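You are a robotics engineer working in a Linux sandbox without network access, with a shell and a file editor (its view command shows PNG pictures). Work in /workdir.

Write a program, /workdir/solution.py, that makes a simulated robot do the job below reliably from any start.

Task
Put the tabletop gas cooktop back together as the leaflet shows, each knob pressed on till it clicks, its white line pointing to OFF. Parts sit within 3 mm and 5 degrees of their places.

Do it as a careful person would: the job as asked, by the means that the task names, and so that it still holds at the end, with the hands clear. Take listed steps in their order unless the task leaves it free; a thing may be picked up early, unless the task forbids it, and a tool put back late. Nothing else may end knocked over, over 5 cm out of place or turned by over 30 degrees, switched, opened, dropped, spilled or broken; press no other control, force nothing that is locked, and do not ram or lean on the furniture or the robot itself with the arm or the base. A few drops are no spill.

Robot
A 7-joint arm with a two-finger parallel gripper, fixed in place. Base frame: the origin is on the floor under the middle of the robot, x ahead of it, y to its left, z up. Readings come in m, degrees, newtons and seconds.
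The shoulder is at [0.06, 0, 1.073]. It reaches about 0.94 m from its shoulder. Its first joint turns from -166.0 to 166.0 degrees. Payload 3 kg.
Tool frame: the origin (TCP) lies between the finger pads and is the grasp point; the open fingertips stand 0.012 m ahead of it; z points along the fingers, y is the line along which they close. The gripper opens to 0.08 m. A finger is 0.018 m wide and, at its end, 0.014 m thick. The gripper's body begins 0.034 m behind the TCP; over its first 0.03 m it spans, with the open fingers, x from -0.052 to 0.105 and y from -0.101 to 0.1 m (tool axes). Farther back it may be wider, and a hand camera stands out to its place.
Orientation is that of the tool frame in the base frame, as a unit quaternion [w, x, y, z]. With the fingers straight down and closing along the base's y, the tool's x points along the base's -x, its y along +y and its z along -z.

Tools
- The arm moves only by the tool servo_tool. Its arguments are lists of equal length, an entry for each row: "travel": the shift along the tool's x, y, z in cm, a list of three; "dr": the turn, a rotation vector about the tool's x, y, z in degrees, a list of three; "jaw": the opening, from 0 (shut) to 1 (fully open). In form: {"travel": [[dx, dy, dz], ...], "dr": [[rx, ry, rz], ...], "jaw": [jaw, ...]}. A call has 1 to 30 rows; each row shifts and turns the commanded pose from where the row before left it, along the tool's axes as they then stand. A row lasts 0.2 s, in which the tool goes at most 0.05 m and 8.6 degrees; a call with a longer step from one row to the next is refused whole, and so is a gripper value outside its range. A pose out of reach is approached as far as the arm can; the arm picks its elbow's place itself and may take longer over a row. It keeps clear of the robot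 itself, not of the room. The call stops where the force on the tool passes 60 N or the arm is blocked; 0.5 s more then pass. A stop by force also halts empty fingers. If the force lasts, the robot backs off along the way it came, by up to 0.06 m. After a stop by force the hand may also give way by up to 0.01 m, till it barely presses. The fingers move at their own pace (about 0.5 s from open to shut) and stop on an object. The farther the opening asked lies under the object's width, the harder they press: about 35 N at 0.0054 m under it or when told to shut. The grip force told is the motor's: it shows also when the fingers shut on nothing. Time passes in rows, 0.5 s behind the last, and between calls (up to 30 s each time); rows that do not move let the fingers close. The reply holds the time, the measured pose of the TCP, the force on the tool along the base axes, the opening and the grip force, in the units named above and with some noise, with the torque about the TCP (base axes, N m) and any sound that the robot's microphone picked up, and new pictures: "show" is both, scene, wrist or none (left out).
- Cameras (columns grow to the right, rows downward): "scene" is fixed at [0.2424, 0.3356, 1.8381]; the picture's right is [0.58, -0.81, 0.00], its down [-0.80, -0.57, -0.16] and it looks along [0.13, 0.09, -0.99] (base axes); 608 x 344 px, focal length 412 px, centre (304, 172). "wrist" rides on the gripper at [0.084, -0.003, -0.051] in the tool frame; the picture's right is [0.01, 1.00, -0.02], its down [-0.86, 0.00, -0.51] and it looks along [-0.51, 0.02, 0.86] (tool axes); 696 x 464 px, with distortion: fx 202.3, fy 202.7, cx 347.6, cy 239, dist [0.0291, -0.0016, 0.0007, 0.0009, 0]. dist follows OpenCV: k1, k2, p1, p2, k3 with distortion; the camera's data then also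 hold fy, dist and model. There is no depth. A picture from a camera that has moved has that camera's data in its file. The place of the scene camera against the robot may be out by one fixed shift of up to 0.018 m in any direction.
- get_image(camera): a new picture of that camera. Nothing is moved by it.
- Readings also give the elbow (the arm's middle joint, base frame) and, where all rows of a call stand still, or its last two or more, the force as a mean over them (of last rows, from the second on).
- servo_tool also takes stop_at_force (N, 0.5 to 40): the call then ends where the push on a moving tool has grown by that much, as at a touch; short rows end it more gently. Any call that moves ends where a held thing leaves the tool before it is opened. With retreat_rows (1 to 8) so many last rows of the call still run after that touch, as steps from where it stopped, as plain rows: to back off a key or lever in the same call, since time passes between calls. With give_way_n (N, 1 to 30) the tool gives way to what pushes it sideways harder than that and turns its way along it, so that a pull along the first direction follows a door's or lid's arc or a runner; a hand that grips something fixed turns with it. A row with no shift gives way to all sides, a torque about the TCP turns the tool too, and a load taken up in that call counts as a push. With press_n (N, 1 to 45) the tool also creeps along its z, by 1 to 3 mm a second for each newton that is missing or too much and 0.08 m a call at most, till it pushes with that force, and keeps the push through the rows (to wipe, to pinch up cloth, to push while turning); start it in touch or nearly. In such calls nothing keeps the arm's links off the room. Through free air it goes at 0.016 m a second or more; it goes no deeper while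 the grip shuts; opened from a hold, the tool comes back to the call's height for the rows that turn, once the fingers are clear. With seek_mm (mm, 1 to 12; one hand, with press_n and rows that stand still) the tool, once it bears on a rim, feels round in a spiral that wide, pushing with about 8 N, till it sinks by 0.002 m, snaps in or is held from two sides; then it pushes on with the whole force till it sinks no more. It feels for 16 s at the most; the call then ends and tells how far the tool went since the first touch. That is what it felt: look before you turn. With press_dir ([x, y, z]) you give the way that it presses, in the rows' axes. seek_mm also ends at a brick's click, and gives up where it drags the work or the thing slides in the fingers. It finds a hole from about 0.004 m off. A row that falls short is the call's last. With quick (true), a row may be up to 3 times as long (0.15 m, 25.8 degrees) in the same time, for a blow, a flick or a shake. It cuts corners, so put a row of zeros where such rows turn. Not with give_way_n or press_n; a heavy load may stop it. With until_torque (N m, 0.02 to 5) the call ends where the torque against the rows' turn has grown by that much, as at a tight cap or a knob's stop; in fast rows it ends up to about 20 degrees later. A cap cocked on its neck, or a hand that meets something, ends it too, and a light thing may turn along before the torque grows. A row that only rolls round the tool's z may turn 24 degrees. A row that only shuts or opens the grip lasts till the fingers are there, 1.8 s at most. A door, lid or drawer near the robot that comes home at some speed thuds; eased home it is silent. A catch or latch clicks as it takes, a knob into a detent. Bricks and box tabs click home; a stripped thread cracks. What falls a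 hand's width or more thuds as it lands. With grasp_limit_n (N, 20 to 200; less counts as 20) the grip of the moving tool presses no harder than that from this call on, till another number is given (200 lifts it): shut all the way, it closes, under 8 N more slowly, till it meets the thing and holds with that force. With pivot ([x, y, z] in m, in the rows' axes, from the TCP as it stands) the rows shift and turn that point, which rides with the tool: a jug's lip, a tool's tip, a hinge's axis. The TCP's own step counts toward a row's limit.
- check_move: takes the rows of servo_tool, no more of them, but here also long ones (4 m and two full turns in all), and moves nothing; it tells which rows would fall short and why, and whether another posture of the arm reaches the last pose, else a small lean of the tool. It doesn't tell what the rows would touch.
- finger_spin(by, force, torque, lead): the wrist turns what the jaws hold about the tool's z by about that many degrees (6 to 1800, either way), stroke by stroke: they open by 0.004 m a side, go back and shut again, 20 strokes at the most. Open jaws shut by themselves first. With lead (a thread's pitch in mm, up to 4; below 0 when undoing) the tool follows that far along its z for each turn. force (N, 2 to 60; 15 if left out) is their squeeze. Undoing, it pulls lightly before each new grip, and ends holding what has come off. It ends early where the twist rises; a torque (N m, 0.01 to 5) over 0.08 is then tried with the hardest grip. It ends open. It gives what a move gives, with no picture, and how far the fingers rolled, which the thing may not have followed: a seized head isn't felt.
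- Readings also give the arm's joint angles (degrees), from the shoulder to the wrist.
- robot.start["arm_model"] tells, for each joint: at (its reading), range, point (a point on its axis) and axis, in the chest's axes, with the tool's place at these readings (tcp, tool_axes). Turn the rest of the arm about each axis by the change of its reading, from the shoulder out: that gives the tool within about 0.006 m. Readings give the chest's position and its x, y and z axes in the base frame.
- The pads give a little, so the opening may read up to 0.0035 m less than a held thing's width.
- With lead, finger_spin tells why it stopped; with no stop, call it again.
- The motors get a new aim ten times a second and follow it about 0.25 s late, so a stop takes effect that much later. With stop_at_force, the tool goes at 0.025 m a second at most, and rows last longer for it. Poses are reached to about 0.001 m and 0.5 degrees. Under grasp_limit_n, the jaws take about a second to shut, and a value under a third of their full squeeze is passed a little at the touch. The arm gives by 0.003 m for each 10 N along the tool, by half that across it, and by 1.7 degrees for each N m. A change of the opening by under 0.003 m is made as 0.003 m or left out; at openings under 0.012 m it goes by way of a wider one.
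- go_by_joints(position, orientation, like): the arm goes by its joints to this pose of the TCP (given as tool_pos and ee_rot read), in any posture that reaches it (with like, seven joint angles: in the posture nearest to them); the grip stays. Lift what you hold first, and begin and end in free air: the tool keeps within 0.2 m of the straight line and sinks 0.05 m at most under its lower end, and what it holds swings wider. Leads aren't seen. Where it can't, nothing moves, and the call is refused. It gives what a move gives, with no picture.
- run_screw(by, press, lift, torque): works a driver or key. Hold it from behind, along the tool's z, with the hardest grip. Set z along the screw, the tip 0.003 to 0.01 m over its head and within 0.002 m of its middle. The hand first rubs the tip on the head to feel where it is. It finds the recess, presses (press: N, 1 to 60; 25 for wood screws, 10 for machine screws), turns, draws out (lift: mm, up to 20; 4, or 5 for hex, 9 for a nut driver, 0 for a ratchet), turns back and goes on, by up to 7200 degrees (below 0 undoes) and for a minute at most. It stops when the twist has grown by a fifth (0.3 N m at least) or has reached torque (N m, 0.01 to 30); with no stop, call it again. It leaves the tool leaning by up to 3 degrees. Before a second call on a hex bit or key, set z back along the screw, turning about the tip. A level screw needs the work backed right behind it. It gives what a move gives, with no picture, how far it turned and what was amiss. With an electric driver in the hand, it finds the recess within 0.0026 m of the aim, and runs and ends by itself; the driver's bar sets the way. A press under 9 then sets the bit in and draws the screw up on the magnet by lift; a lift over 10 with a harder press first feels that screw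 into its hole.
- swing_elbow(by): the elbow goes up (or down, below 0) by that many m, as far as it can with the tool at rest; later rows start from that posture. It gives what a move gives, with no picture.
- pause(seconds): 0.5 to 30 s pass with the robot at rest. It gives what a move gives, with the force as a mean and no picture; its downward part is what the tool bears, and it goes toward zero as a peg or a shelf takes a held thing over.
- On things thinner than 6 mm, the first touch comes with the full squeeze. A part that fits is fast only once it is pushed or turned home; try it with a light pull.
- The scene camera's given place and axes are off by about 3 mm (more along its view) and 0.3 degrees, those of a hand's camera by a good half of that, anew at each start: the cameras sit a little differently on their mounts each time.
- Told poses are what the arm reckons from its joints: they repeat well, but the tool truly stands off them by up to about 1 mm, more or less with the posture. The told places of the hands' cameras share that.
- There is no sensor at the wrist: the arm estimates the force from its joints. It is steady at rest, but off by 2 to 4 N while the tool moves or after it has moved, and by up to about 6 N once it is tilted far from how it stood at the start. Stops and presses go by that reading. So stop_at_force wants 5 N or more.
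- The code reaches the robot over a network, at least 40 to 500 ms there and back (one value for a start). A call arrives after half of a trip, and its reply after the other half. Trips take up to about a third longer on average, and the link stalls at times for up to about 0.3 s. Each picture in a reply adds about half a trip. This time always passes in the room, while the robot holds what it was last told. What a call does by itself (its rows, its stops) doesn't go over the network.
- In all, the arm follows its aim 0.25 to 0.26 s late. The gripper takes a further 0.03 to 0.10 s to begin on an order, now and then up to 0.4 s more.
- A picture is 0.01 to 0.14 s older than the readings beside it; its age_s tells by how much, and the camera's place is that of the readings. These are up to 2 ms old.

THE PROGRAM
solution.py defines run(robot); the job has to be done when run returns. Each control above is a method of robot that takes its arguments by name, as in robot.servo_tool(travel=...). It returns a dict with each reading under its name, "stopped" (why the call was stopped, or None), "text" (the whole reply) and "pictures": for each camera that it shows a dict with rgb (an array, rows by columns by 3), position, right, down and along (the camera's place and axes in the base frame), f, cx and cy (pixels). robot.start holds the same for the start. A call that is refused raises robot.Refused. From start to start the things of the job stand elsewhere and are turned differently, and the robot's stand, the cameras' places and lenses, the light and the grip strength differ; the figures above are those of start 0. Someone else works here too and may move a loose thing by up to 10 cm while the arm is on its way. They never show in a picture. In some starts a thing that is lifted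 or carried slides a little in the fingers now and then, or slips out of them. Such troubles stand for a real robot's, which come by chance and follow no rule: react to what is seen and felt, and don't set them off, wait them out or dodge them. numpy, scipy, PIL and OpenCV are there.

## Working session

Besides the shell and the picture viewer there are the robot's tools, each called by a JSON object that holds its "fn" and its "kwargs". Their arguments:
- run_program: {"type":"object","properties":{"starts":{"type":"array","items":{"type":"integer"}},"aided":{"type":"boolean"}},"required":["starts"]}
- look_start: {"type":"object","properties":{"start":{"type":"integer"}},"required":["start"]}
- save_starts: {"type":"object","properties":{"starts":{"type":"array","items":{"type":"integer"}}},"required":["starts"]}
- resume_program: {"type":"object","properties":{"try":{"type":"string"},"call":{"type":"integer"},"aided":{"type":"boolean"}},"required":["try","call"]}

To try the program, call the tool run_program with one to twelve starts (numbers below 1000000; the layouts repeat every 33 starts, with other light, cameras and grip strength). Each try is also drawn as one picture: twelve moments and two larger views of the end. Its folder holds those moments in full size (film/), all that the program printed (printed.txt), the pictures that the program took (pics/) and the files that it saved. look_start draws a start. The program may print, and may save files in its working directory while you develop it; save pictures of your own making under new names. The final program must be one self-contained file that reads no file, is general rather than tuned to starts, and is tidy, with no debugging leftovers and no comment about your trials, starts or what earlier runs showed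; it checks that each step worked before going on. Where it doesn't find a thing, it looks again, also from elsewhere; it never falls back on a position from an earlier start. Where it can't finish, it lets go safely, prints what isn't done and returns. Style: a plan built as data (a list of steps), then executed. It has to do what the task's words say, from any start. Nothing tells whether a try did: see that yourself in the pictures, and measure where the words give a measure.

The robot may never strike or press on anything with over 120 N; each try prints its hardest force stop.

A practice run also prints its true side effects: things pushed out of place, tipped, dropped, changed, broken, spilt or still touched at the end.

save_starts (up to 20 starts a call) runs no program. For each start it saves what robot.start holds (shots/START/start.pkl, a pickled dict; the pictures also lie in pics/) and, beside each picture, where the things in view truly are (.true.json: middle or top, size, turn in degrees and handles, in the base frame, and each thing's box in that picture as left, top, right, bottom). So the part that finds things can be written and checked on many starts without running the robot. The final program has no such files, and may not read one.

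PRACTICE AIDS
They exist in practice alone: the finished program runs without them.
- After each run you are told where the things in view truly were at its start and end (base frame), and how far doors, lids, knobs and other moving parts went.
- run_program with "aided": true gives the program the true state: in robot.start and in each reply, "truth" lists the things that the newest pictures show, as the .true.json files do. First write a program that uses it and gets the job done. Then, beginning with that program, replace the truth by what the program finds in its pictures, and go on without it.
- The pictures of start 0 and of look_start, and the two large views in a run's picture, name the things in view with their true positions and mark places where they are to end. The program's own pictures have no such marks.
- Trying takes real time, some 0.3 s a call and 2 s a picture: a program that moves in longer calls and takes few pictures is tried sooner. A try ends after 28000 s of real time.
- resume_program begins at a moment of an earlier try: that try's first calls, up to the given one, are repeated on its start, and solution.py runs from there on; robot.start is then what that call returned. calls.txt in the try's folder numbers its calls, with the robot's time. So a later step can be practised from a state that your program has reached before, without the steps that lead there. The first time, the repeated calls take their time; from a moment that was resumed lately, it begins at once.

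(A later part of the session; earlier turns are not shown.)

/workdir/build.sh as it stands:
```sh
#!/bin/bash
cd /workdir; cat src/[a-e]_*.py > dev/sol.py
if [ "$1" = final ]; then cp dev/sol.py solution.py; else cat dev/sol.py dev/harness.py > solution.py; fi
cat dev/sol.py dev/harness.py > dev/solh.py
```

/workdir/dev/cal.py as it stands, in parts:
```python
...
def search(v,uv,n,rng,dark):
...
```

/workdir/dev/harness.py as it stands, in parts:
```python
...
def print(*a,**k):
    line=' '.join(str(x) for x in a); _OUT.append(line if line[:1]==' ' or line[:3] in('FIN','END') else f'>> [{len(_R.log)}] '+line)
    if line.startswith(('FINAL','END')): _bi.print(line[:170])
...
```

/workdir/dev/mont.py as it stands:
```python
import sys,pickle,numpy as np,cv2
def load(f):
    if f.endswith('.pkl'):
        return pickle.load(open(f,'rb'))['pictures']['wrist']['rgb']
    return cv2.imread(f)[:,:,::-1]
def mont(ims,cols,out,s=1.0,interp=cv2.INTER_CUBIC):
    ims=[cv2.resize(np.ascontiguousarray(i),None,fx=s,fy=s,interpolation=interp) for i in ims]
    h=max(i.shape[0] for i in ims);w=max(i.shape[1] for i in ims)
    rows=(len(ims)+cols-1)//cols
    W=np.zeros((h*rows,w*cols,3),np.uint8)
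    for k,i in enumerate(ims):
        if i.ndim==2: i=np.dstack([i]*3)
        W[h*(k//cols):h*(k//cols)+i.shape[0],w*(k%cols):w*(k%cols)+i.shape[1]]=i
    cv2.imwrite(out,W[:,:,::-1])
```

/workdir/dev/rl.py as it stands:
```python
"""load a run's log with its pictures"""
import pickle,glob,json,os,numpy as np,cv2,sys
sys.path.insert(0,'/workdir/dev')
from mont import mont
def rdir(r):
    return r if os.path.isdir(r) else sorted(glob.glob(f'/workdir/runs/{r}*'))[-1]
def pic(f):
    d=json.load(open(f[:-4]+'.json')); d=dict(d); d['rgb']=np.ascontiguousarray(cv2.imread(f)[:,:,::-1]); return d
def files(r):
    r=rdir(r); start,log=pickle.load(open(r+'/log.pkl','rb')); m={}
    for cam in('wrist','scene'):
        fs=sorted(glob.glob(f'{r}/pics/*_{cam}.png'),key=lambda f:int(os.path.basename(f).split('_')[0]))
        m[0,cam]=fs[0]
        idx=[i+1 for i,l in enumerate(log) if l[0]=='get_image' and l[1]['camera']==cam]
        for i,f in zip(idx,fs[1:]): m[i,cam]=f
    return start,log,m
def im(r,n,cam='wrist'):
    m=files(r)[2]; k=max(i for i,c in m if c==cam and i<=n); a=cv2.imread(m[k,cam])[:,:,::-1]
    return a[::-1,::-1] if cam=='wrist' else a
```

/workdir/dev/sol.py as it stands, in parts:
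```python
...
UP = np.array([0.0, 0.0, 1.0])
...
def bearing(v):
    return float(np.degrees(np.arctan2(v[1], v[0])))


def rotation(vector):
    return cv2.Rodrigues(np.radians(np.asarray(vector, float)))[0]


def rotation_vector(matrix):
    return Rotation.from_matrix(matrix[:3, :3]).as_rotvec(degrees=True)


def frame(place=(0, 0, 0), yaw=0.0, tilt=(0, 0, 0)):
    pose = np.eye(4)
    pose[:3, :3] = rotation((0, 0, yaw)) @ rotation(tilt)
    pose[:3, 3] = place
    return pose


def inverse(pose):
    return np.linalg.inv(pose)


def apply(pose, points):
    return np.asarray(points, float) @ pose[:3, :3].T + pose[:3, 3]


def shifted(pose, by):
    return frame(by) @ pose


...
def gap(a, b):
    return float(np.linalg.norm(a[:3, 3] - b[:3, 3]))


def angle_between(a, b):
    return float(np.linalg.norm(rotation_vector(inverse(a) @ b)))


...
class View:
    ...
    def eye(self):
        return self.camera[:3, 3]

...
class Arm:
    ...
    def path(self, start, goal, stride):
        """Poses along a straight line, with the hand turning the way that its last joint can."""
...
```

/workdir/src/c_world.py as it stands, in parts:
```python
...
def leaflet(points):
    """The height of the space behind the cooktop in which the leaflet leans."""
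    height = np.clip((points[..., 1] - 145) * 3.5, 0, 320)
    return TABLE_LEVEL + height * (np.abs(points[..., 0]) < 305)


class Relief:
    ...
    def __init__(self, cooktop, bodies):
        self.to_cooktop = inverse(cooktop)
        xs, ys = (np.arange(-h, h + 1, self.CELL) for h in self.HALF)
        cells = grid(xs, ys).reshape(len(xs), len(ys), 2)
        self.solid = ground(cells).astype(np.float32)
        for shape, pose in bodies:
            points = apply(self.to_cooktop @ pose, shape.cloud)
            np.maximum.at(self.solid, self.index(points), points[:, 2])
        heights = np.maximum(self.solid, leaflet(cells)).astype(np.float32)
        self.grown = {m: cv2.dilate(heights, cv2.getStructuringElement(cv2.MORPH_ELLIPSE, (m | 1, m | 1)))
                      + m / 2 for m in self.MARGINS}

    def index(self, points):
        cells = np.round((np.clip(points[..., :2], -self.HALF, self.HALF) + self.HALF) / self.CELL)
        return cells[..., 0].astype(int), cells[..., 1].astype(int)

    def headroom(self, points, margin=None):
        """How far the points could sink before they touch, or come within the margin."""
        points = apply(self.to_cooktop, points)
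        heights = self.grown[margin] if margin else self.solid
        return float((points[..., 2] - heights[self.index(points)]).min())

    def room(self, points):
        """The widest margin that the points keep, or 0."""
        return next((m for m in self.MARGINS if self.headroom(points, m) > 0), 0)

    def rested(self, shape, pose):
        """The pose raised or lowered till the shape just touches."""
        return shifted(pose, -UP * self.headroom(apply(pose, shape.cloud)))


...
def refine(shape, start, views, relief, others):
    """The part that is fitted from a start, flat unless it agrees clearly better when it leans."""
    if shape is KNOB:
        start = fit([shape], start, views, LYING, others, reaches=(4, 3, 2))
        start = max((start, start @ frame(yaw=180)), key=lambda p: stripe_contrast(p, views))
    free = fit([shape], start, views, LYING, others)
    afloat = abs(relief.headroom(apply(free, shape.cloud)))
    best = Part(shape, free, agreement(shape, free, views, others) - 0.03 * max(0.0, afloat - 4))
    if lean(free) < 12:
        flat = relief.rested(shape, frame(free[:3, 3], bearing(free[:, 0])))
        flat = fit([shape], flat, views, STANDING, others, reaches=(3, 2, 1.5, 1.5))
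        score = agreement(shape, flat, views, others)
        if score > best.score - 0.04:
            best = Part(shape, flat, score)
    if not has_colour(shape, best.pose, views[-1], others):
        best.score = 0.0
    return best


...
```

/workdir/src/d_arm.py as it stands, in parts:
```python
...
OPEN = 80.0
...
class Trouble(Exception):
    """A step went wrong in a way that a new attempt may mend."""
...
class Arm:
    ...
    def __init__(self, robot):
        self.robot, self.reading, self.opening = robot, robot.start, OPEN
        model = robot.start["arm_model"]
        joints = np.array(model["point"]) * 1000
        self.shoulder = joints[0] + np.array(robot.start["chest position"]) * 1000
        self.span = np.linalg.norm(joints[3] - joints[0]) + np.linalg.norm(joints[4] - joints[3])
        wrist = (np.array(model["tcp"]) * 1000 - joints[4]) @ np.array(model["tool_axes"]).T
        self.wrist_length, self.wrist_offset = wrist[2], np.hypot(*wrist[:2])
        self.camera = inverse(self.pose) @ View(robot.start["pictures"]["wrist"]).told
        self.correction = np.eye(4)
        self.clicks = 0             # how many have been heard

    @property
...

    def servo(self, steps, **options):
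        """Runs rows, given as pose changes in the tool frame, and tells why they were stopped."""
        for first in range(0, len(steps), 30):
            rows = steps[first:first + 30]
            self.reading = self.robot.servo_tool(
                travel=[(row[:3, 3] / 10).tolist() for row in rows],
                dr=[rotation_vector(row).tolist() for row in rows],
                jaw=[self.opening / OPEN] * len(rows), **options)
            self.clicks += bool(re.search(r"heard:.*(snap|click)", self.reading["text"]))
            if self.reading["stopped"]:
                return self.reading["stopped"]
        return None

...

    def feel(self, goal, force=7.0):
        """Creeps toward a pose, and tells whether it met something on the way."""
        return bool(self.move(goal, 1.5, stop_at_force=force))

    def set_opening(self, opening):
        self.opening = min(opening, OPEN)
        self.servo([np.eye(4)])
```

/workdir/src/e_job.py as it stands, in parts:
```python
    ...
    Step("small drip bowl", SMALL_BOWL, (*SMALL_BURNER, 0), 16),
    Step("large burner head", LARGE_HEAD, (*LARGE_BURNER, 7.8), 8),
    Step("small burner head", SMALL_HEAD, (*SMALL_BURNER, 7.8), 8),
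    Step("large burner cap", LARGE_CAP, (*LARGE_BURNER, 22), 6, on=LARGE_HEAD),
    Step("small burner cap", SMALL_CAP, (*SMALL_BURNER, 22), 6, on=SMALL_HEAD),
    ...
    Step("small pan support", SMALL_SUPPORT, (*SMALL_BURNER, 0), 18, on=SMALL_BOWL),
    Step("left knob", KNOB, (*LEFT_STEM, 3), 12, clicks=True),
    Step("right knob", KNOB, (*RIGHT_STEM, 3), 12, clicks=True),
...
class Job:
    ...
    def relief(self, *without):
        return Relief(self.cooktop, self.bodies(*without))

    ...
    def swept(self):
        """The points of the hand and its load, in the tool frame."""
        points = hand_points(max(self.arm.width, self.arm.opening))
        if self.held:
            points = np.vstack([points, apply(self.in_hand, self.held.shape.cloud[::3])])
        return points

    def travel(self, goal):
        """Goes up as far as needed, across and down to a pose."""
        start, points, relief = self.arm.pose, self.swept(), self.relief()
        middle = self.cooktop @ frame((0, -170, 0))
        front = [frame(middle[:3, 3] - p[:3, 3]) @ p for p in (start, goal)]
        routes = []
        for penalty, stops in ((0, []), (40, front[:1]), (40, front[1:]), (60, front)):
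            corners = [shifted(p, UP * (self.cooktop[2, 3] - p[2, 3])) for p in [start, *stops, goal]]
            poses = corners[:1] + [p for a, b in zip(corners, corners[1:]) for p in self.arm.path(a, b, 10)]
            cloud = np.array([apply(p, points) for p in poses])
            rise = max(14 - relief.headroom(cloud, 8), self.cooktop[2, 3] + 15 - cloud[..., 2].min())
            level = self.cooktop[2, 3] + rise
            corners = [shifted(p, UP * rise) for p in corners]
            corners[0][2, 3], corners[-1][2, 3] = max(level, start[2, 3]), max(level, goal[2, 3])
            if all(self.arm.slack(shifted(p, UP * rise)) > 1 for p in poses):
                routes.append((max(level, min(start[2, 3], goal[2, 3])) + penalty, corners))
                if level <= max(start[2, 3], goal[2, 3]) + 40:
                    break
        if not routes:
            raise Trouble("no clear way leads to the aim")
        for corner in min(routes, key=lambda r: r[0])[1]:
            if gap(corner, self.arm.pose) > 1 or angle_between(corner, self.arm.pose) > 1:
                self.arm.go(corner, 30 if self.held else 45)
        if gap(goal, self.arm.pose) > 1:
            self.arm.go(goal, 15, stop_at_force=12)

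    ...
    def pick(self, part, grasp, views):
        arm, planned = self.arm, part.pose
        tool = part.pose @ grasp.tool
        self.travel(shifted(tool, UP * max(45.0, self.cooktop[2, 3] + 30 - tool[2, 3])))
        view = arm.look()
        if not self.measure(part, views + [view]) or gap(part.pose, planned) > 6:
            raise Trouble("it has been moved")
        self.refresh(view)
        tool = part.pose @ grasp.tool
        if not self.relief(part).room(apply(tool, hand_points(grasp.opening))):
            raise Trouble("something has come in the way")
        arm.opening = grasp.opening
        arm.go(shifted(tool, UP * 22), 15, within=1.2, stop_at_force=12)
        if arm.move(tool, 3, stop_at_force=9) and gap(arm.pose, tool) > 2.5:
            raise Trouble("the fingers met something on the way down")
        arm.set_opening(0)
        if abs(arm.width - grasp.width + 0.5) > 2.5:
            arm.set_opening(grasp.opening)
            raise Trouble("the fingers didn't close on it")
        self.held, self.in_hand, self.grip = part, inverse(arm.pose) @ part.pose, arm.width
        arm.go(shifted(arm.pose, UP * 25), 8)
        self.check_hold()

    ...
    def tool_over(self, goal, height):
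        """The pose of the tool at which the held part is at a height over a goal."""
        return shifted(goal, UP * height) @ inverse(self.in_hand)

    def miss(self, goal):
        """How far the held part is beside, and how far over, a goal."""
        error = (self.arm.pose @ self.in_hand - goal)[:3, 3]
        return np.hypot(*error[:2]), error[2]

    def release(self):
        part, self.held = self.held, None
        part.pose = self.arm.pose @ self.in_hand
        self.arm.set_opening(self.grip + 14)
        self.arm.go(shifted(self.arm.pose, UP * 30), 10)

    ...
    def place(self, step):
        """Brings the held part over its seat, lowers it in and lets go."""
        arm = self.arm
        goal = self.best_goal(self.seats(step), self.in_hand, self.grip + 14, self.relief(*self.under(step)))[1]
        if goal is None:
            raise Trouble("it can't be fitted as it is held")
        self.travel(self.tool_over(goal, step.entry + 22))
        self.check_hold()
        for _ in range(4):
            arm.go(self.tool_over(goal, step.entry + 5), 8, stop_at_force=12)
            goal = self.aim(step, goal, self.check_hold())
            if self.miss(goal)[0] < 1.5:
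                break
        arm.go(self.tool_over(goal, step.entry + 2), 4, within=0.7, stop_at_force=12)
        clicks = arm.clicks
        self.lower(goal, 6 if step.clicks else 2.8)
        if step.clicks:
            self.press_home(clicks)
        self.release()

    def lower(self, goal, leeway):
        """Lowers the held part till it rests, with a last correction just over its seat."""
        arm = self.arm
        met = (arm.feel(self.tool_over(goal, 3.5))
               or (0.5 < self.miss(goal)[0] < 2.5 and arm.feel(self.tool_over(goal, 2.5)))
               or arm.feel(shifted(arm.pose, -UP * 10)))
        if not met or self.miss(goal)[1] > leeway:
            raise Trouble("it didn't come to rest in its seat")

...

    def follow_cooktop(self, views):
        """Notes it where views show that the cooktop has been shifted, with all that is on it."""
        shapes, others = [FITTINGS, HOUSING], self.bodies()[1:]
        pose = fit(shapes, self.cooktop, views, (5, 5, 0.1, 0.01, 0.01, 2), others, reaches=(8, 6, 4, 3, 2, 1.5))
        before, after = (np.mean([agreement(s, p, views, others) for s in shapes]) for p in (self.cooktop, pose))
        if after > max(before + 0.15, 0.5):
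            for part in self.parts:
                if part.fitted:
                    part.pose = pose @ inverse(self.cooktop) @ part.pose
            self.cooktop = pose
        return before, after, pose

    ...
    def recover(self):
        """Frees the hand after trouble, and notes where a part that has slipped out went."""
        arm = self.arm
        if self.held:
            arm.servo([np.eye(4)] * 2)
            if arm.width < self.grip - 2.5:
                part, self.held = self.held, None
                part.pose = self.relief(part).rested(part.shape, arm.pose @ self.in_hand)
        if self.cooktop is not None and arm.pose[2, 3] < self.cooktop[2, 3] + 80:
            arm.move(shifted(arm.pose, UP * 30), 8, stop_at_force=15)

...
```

```bash
cd /workdir && cat > dev/calls.py <<'EOF'
import sys; sys.path.insert(0,'/workdir/dev')
from rl import *
np.set_printoptions(precision=1,suppress=True,linewidth=200)
start,log,m=files(sys.argv[1]); a,b=int(sys.argv[2]),int(sys.argv[3])
for i in range(a,b+1):
    n,kw,o=log[i-1]
    if n=='get_image':
        t=[x for x in o.get('truth') or [] if 'tabletop' in x['name']]
        print(i,'pic',t and (t[0]['centre'],t[0]['yaw'])); continue
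    print(i,len(kw['travel']),'sum',np.sum(kw['travel'],0)*10,'jaw %.2f'%kw['jaw'][0],kw.get('stop_at_force',''),'->',np.array(o['tool_pos'])*1000,'F',np.array(o['contact_force']),'w %.1f'%(o['width']*1000),(o['stopped'] or '')[:40])
EOF
python dev/calls.py 009_start8 38 53
```

```text
38 9 sum [ -16.3 -266.    -2.9] jaw 0.00  -> [421.2 696.9 862.2] F [-2.3  0.1 -2.7] w 2.6 
39 1 sum [ 1.3 -0.1 -0.4] jaw 0.00 12 -> [420.9 695.2 862.4] F [-1.6  0.6 -2.9] w 2.6 
40 pic ([0.54, 0.59, 0.791], -43.0)
41 3 sum [-0.4  0.  16.8] jaw 0.00 12 -> [420.5 696.7 846.3] F [-1.8 -0.4 -1.8] w 2.6 
42 pic ([0.54, 0.59, 0.791], -43.0)
43 1 sum [ 0.7 -1.4  1.5] jaw 0.00 12 -> [422.4 694.3 844.5] F [-1.9 -0.2 -1.5] w 2.6 
44 pic ([0.54, 0.59, 0.791], -43.0)
45 1 sum [-1.2  0.8  2.7] jaw 0.00 12 -> [421.6 695.6 841.8] F [-1.6 -0.4 -1.9] w 2.6 
46 10 sum [-0.2 -0.  14.5] jaw 0.00 7.0 -> [421.6 695.9 826.1] F [-1.3 -0.8 -0.7] w 2.6 
47 7 sum [-0.   0.2 10. ] jaw 0.00 7.0 -> [421.9 696.8 824.8] F [-1.7 -1.2  0.7] w 2.6 stopped in row 6: the force on the tool 
48 1 sum [0. 0. 0.] jaw 0.21  -> [421.9 696.8 824.8] F [-1.6 -1.1  0.7] w 16.5 
49 4 sum [  0.   -0.5 -30. ] jaw 0.21  -> [421.7 695.7 854.5] F [-2.  -0.8 -1.4] w 16.5 
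50 1 sum [ 0.  -0.  -2.5] jaw 1.00  -> [421.8 696.1 857.1] F [-1.6  0.  -1.6] w 79.9 
51 3 sum [ 27.5 -50.4 -61.2] jaw 1.00  -> [459.8 653.3 917.7] F [-1.7  0.1  0. ] w 79.9 
52 1 sum [-0.4  0.  -1.2] jaw 1.00 12 -> [460.4 653.5 919.7] F [-2.4  0.2  0.5] w 79.9 
53 pic ([0.54, 0.59, 0.791], -43.0)
```

```bash
cd /workdir && cat > /tmp/trk.py <<'EOF'
import sys; sys.path.insert(0,'/workdir/dev')
from rl import *
from sol import *
np.set_printoptions(precision=2,suppress=True,linewidth=200)
start,log,m=files(sys.argv[1])
def P(o):
    w,x,y,z=o['ee_rot']; p=frame(np.array(o['tool_pos'])*1000); p[:3,:3]=Rotation.from_quat([x,y,z,w]).as_matrix(); return p
prev=start; 
for i,(n,kw,o) in enumerate(log[:int(sys.argv[3])],1):
    if n!='servo_tool': continue
    c=P(prev)
    for t,r in zip(kw['travel'],kw['dr']): c=c@frame(np.array(t)*10,tilt=r)
    p=P(o); az=bearing(p[:3,3]-(60,0,0)); R=rotation((0,0,-az))
    if i>=int(sys.argv[2]) and not o['stopped']:
        print(i,'cmd',R@(c-P(prev))[:3,3],'\terr',R@(p-c)[:3,3],'\tdq',np.round(np.array(o['joint angles'])-prev['joint angles'],1), 'dt %.1f'%(o['t']-prev['t']))
    prev=o
EOF
python /tmp/trk.py 009_start8 26 100
```

```text
26 cmd [ -34.17    7.23 -137.57] 	err [ 1.26  0.72 -0.43] 	dq [ -5.1  -0.8   4.4  23.2  -5.1 -21.2 -26. ] dt 8.6
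27 cmd [-1.26 -0.72  0.43] 	err [ 0.02 -0.16  0.87] 	dq [-0.1 -0.3  0.   0.4  0.1 -0.1  0. ] dt 1.0
29 cmd [ -9.34  59.02 -62.86] 	err [-0.73  0.38 -0.64] 	dq [ 2.5  3.8  1.8  4.3 -3.9 -7.3 -5.7] dt 1.7
30 cmd [ 0.73 -0.38  0.64] 	err [0.02 0.07 0.36] 	dq [ 0.2  0.2 -0.1 -0.6 -0.1  0.7  0.1] dt 0.9
32 cmd [ -0.29  -0.21 -41.41] 	err [0.52 0.04 0.51] 	dq [ 0.9  4.  -1.3 -0.7 -1.4 -3.7  0.8] dt 2.9
33 cmd [ -0.52  -0.04 -22.51] 	err [-0.05 -0.24 -0.09] 	dq [ 0.5  2.5 -0.6 -0.9 -0.5 -1.6  0.3] dt 2.3
34 cmd [0. 0. 0.] 	err [-0.09 -0.11  0.  ] 	dq [-0.3  0.2  0.2 -0.3  0.3  0.5 -0.4] dt 1.2
35 cmd [ 0.  0. 25.] 	err [ 0.01 -0.1  -0.8 ] 	dq [-0.6 -2.7  0.8  1.   0.6  1.7 -0.3] dt 1.5
37 cmd [ 0.   -0.   59.82] 	err [-0.71  0.01  0.68] 	dq [-1.1 -6.3  1.5  1.7  1.4  4.4 -0.6] dt 1.8
38 cmd [ 114.2  -241.44    3.22] 	err [ 1.25  0.43 -0.42] 	dq [-12.   15.8  -5.2 -30.8   3.8  13.4 -11.4] dt 2.5
39 cmd [-1.25 -0.43  0.42] 	err [-0.39 -0.08 -0.22] 	dq [-0.1 -0.5  0.   0.9 -0.1 -0.4  0.1] dt 0.9
41 cmd [  0.43   0.08 -16.79] 	err [0.72 0.96 0.69] 	dq [ 0.   1.5  0.  -0.2  0.1 -1.5 -0.1] dt 1.9
43 cmd [-0.34 -1.56 -1.5 ] 	err [-0.91 -1.24 -0.3 ] 	dq [ 0.2 -0.3 -0.5  0.7 -0.7 -0.4  0.4] dt 1.5
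45 cmd [ 1.01  1.08 -2.74] 	err [-0.23  0.23  0.04] 	dq [ 0.4  0.8 -0.3 -1.1 -0.2  0.5  0.2] dt 1.4
46 cmd [  0.23  -0.23 -14.54] 	err [ 0.04  0.37 -1.16] 	dq [ 0.2  1.6 -0.1 -0.7 -0.1 -0.9  0. ] dt 2.7
48 cmd [0. 0. 0.] 	err [0. 0. 0.] 	dq [0. 0. 0. 0. 0. 0. 0.] dt 1.1
49 cmd [-0.  0. 30.] 	err [-1.07 -0.33 -0.3 ] 	dq [-0.3 -3.1  0.4  1.2  0.3  1.9 -0.1] dt 1.5
50 cmd [-0.    0.    2.47] 	err [0.4  0.1  0.13] 	dq [-0.1 -0.2  0.  -0.1  0.   0.3  0. ] dt 1.5
51 cmd [-16.28 -54.71  61.8 ] 	err [-0.39 -0.04 -1.2 ] 	dq [ -4.2 -10.5  -1.8   9.6   4.5   0.3  13.7] dt 1.3
52 cmd [0.39 0.04 1.2 ] 	err [ 0.09 -0.45  0.8 ] 	dq [ 0.4  0.6 -0.2 -1.6 -0.2  1.6  0. ] dt 0.9
54 cmd [  99.16 -495.25  -29.02] 	err [ 1.6   0.07 -1.98] 	dq [-33.2 -15.1 -11.7  30.3  10.5 -16.2  -4.7] dt 3.7
55 cmd [-1.6  -0.07  1.98] 	err [0.3  0.29 0.72] 	dq [ 0.4 -0.5 -0.3  0.5 -0.6 -0.3  0.5] dt 0.9
57 cmd [ -3.85 -56.48 -53.56] 	err [0.22 1.27 0.26] 	dq [-3.9  4.1 -0.8  2.   1.2 -6.2 -2.8] dt 1.7
58 cmd [-0.22 -1.27 -0.26] 	err [-0.51 -1.33 -0.14] 	dq [ 0.   0.2 -0.3 -0.5 -0.1  0.8  0.5] dt 1.0
60 cmd [  0.31   1.43 -41.16] 	err [0.31 0.68 0.46] 	dq [-0.4  4.4  0.6 -0.9  0.5 -3.7 -0.4] dt 2.9
61 cmd [ -0.31  -0.68 -22.46] 	err [ 0.7  -0.24 -0.74] 	dq [-0.4  2.9  0.3 -1.1  0.2 -1.6 -0.7] dt 2.3
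62 cmd [0. 0. 0.] 	err [0.02 0.1  0.1 ] 	dq [ 0.  -0.1  0.   0.  -0.1  0.   0.1] dt 1.2
63 cmd [-0. -0. 25.] 	err [-0.09 -0.39  0.2 ] 	dq [ 0.  -2.9  0.   0.9 -0.1  2.   0.1] dt 1.5
65 cmd [ 0.    0.   58.75] 	err [-0.22  0.36  0.55] 	dq [ 0.  -6.3  0.   1.2 -0.1  5.2  0.1] dt 1.7
66 cmd [164.25 287.48   3.45] 	err [ 0.14 -0.76  0.15] 	dq [ 21.6  20.4   5.7 -37.2  -6.2  16.5  11.3] dt 3.1
68 cmd [ -0.12   0.8  -17.38] 	err [-0.18  0.59 -0.22] 	dq [ 0.2  2.  -0.1 -1.1 -0.1 -0.4  0. ] dt 1.9
70 cmd [ 0.1  -0.91 -2.82] 	err [-0.19 -0.17 -0.48] 	dq [-0.2  0.4  0.2 -0.2  0.  -0.1 -0.5] dt 1.4
71 cmd [  0.19   0.17 -14.02] 	err [-0.38 -0.4   0.32] 	dq [ 0.1  1.  -0.2  0.3 -0.1 -1.7  0.4] dt 2.7
72 cmd [ 0.38  0.4  -1.32] 	err [-0.05  0.49 -0.38] 	dq [ 0.1  0.1  0.   0.   0.  -0.1  0.1] dt 1.0
74 cmd [0. 0. 0.] 	err [ 0.08 -0.06  0.  ] 	dq [0. 0. 0. 0. 0. 0. 0.] dt 1.1
75 cmd [ 0. -0. 30.] 	err [-1.    0.03 -0.3 ] 	dq [-0.1 -3.   0.1  1.1  0.1  2.   0. ] dt 1.6
76 cmd [0.   0.   2.39] 	err [ 0.02 -0.14  0.11] 	dq [ 0.  -0.2  0.  -0.2  0.   0.3  0. ] dt 1.5
77 cmd [-18.37  55.03  54.61] 	err [-0.   -1.1  -1.21] 	dq [ 1.8 -9.9  2.7 10.2 -1.6 -0.4 -5.6] dt 1.9
78 cmd [0.   1.1  1.21] 	err [0.14 0.67 1.19] 	dq [ 0.1 -0.2  0.  -0.1  0.   0.3  0.1] dt 1.7
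80 cmd [-178.2    94.85  -41.82] 	err [0.09 0.87 0.52] 	dq [  0.7 -26.7   3.8  53.   -1.1 -25.3   2.9] dt 2.4
81 cmd [-0.08 -0.87 -0.52] 	err [-0.17 -0.53  0.42] 	dq [-0.4 -0.2  0.2  0.5  0.5 -0.8 -0.6] dt 0.9
83 cmd [-15.73  -2.15 -32.96] 	err [ 0.59  0.03 -0.54] 	dq [  2.3   0.5  -3.7   9.8  -4.2 -20.6   7.7] dt 1.8
85 cmd [ -0.59  -0.19 -37.78] 	err [ 0.26  0.57 -0.12] 	dq [ 2.8  5.4 -3.2 -1.3 -2.8 -4.   2.5] dt 2.8
86 cmd [ -0.26  -0.57 -21.88] 	err [-0.3  -0.31 -0.02] 	dq [ 1.   3.2 -1.3 -1.  -0.8 -2.3  0.7] dt 2.3
87 cmd [0. 0. 0.] 	err [-0.08 -0.06 -0.2 ] 	dq [ 0.2  0.1 -0.2  0.   0.1 -0.1  0.4] dt 1.7
88 cmd [-0. -0. 25.] 	err [-0.22 -0.05  0.6 ] 	dq [-1.3 -3.9  1.6  1.2  0.9  2.8 -0.9] dt 1.5
90 cmd [ 0.   -0.   60.34] 	err [-0.74 -0.37  0.26] 	dq [-3.  -8.7  3.7  1.7  3.4  7.1 -2.9] dt 1.7
91 cmd [248.02  84.77   2.11] 	err [0.68 0.68 0.59] 	dq [ 10.1  37.6   4.  -66.2  -2.6  29.1 -10.5] dt 2.6
92 cmd [-0.68 -0.68 -0.59] 	err [-0.66 -0.39  0.29] 	dq [-0.2 -0.4  0.1  0.8  0.  -0.4  0. ] dt 0.9
94 cmd [  0.92   0.45 -17.37] 	err [-0.15  0.39 -0.73] 	dq [ 0.6  2.3 -0.5 -1.8 -0.3  0.   0.1] dt 1.8
96 cmd [ 0.12 -1.06 -2.28] 	err [ 0.4  -0.15 -0.22] 	dq [-0.3  0.1  0.1  0.5  0.1 -1.  -0.1] dt 1.3
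97 cmd [-0.4   0.15 -6.28] 	err [ 0.09 -0.22  0.48] 	dq [ 0.   0.4  0.   0.1 -0.1 -0.6  0. ] dt 1.7
99 cmd [0. 0. 0.] 	err [ 0.   0.  -0.1] 	dq [0. 0. 0. 0. 0. 0. 0.] dt 1.2
100 cmd [ 0. -0. 30.] 	err [-0.18 -0.47 -0.2 ] 	dq [-0.3 -2.9  0.4  0.8  0.3  2.1 -0.1] dt 1.5
```

```bash
cd /workdir && cat > /tmp/trk2.py <<'EOF'
import sys; sys.path.insert(0,'/workdir/dev')
from rl import *
from sol import *
np.set_printoptions(precision=2,suppress=True,linewidth=200)
def P(o):
    w,x,y,z=o['ee_rot']; p=frame(np.array(o['tool_pos'])*1000); p[:3,:3]=Rotation.from_quat([x,y,z,w]).as_matrix(); return p
for r in sys.argv[1:]:
    start,log,m=files(r)
    c=P(start); E=[]
    for i,(n,kw,o) in enumerate(log,1):
        if n!='servo_tool': continue
        for t,r in zip(kw['travel'],kw['dr']): c=c@frame(np.array(t)*10,tilt=r)
        p=P(o)
        if o['stopped']: break
        print(i,len(kw['travel']),(p-c)[:3,3],rotation_vector(p@inverse(c)))
EOF
python /tmp/trk2.py 009_start8 009_start0
```

```text
2 1 [ 0.2  0.  -0.2] [0. 0. 0.]
3 7 [-0.61  0.62 -0.6 ] [-0.16 -0.2   0.15]
5 6 [-0.38 -0.6  -0.5 ] [-0.05  0.01 -0.03]
6 1 [-0.38  0.37 -0.3 ] [ 0.1   0.11 -0.22]
8 10 [-0.64 -0.38 -0.56] [-0.04  0.02 -0.31]
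10 19 [-0.17 -0.41 -0.08] [ 0.31 -0.06  0.25]
12 14 [-0.28  0.06  0.1 ] [0.31 0.04 0.05]
14 23 [0.41 0.85 0.13] [-0.06  0.01 -0.  ]
15 3 [ 0.15 -0.13  0.05] [0.   0.16 0.2 ]
2 1 [ 0.1 -0.1  0.6] [0.11 0.   0.  ]
3 8 [-0.79  1.05  0.69] [-0.04 -0.2  -0.17]
5 5 [ 0.22  0.41 -0.26] [0.13 0.35 0.11]
6 1 [ 0.51 -0.18  0.11] [ 0.18  0.14 -0.05]
8 10 [ 0.92 -0.04  0.03] [ 0.16  0.03 -0.14]
10 19 [ 1.09  0.53 -0.66] [0.06 0.09 0.21]
12 14 [ 0.36 -0.24 -0.44] [-0.01  0.11  0.16]
13 1 [ 0.78 -0.38  0.33] [-0.17  0.12 -0.02]
15 23 [ 0.87 -0.05 -0.1 ] [ 0.09  0.09 -0.03]
16 3 [ 0.23  0.01 -0.47] [0.23 0.03 0.11]
```

```bash
cd /workdir && python - <<'EOF'
p='src/d_arm.py'; s=open(p).read()
s=s.replace('''        self.clicks = 0             # how many have been heard
''','''        self.aim = self.pose        # the commanded pose
        self.clicks = 0             # how many have been heard
''')
a=s.index('    def servo(self'); b=s.index('    def feel(')
s=s[:a]+'''    def servo(self, poses, **options):
        """Leads the commanded pose through poses, a row each, and tells why that was stopped."""
        for first in range(0, len(poses), 30):
            chain = [self.aim] + poses[first:first + 30]
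            rows = [inverse(a) @ b for a, b in zip(chain, chain[1:])]
            self.reading = self.robot.servo_tool(
                travel=[(row[:3, 3] / 10).tolist() for row in rows],
                dr=[rotation_vector(row).tolist() for row in rows],
                jaw=[self.opening / OPEN] * len(rows), **options)
            self.clicks += bool(re.search(r"heard:.*(snap|click)", self.reading["text"]))
            if self.reading["stopped"]:
                self.aim = self.pose
                return self.reading["stopped"]
            self.aim = chain[-1]
        return None

    def move(self, goal, stride=40.0, **options):
        return self.servo(self.path(self.aim, goal, stride), **options)

    def go(self, goal, stride=40.0, **options):
        """Moves through free air to a pose, and learns from the readings where the aim truly is."""
        for _ in range(3):
            stopped = self.move(goal, stride, **options)
            if stopped:
                raise Trouble(f"the arm was stopped: {stopped}")
            if gap(self.pose, goal) < 2.2:
                error = inverse(goal) @ self.pose
                self.aim = goal @ frame(error[:3, 3] / 4, tilt=rotation_vector(error) / 4)
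                return
            self.aim = self.pose
        if gap(self.pose, goal) > 5:
            raise Trouble("the arm didn't get to its aim")

'''+s[b:]
s=s.replace("        self.servo([np.eye(4)])","        self.servo([self.aim])")
open(p,'w').write(s)

p='src/c_world.py'; s=open(p).read()
s=s.replace('''        heights = np.maximum(self.solid, leaflet(cells)).astype(np.float32)
''','''        self.core = cv2.erode(self.solid, np.ones((3, 3), np.uint8))
        heights = np.maximum(self.solid, leaflet(cells)).astype(np.float32)
''')
a=s.index('    def headroom(self'); b=s.index('    def room(')
s=s[:a]+'''    def over(self, heights, points):
        points = apply(self.to_cooktop, points)
        return float((points[..., 2] - heights[self.index(points)]).min())

    def headroom(self, points, margin=None):
        """How far the points could sink before they touch, or come within the margin."""
        return self.over(self.grown[margin] if margin else self.solid, points)

'''+s[b:]
s=s.replace('''        """The pose raised or lowered till the shape just touches."""
        return shifted(pose, -UP * self.headroom(apply(pose, shape.cloud)))
''','''        """The pose raised or lowered till the shape rests on, or nests in, what is there."""
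        points = apply(pose, shape.cloud)
        return shifted(pose, -UP * min(self.over(self.solid, points), self.over(self.core, points), key=abs))
''')
s=s.replace("    afloat = abs(relief.headroom(apply(free, shape.cloud)))","    afloat = gap(free, relief.rested(shape, free))")
open(p,'w').write(s)

p='src/e_job.py'; s=open(p).read()
s=s.replace("BURNER, 7.8), 8)","BURNER, 7), 9)").replace("BURNER, 22), 6,","BURNER, 21.2), 7,").replace("STEM, 3), 12","STEM, 2.2), 13")
s=s.replace("self.arm.pose, self.swept(), self.relief()","self.arm.aim, self.swept(), self.relief()")
s=s.replace("if gap(corner, self.arm.pose) > 1 or angle_between(corner, self.arm.pose) > 1:","if gap(corner, self.arm.aim) > 1.5 or angle_between(corner, self.arm.aim) > 1:")
s=s.replace("        if gap(goal, self.arm.pose) > 1:","        if gap(goal, self.arm.aim) > 1.5:")
s=s.replace("15, within=1.2, stop","15, stop").replace("4, within=0.7, stop","4, stop")
s=s.replace("arm.go(shifted(arm.pose, UP * 25), 8)","arm.go(shifted(arm.aim, UP * 25), 8)")
s=s.replace("self.arm.go(shifted(self.arm.pose, UP * 30), 10)","self.arm.go(shifted(self.arm.aim, UP * 30), 10)")
s=s.replace("arm.servo([np.eye(4)] * 2)","arm.servo([arm.aim] * 2)")
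s=s.replace("            if self.miss(goal)[0] < 1.5:","            if self.miss(goal)[0] < 2:")
a=s.index("    def lower(self"); b=s.index("    def follow_cooktop")
s=s[:a]+'''    def lower(self, goal):
        """Lowers the held part onto its seat, and once more where it has come off the middle."""
        for last in (False, False, True):
            self.arm.feel(self.tool_over(goal, -0.3))
            beside, over = self.miss(goal)
            if over > 2.5:
                raise Trouble("it didn't sink into its seat")
            if last or beside < 0.7:
                return
            self.arm.feel(self.tool_over(goal, 3))

    def press_home(self, goal):
        """Presses the held knob on, a little harder each time, till a click is heard."""
        arm, clicks, free = self.arm, self.arm.clicks, self.arm.push
        arm.feel(self.tool_over(goal, 0))
        if self.miss(goal)[1] > 5:
            raise Trouble("it didn't slip onto its stem")
        while arm.clicks == clicks and arm.push - free < 50 and gap(arm.aim, arm.pose) < 40:
            if arm.move(shifted(arm.aim, -UP * (3 if arm.push - free < 38 else 1.5)), 1.6):
                break
            if self.miss(goal)[1] < -8:
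                raise Trouble("it slid through the fingers")
        arm.move(shifted(arm.aim, UP * (arm.pose - arm.aim)[2, 3]), 5)
        if arm.clicks == clicks and not arm.feel(shifted(arm.aim, UP * 8), 6):
            raise Trouble("it didn't click")

'''+s[b:]
s=s.replace('''        clicks = arm.clicks
        self.lower(goal, 6 if step.clicks else 2.8)
        if step.clicks:
            self.press_home(clicks)
''','''        if step.clicks:
            self.press_home(goal)
        else:
            self.lower(goal)
''')
s=s.replace('''        if self.held:
            arm.servo([arm.aim] * 2)
            if arm.width''','''        if gap(arm.aim, arm.pose) > 2.5:
            arm.move(arm.pose, 5)
        if self.held:
            arm.servo([arm.aim] * 2)
            if arm.width''')
open(p,'w').write(s)
EOF
./build.sh && python -c "import solution"; grep -n "arm.pose, " src/e_job.py
```

```text
181:            arm.go(shifted(arm.pose, UP * max(0.0, arm.shoulder[2] + 40 - arm.pose[2, 3])))
364:        if arm.move(tool, 3, stop_at_force=9) and gap(arm.pose, tool) > 2.5:
546:            arm.move(arm.pose, 5)
553:            arm.move(shifted(arm.pose, UP * 30), 8, stop_at_force=15)
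573:            arm.move(shifted(arm.pose, -UP * 200), 5, stop_at_force=8)
576:            arm.move(shifted(arm.pose, UP * max(0.0, self.cooktop[2, 3] + 200 - arm.pose[2, 3])))
```

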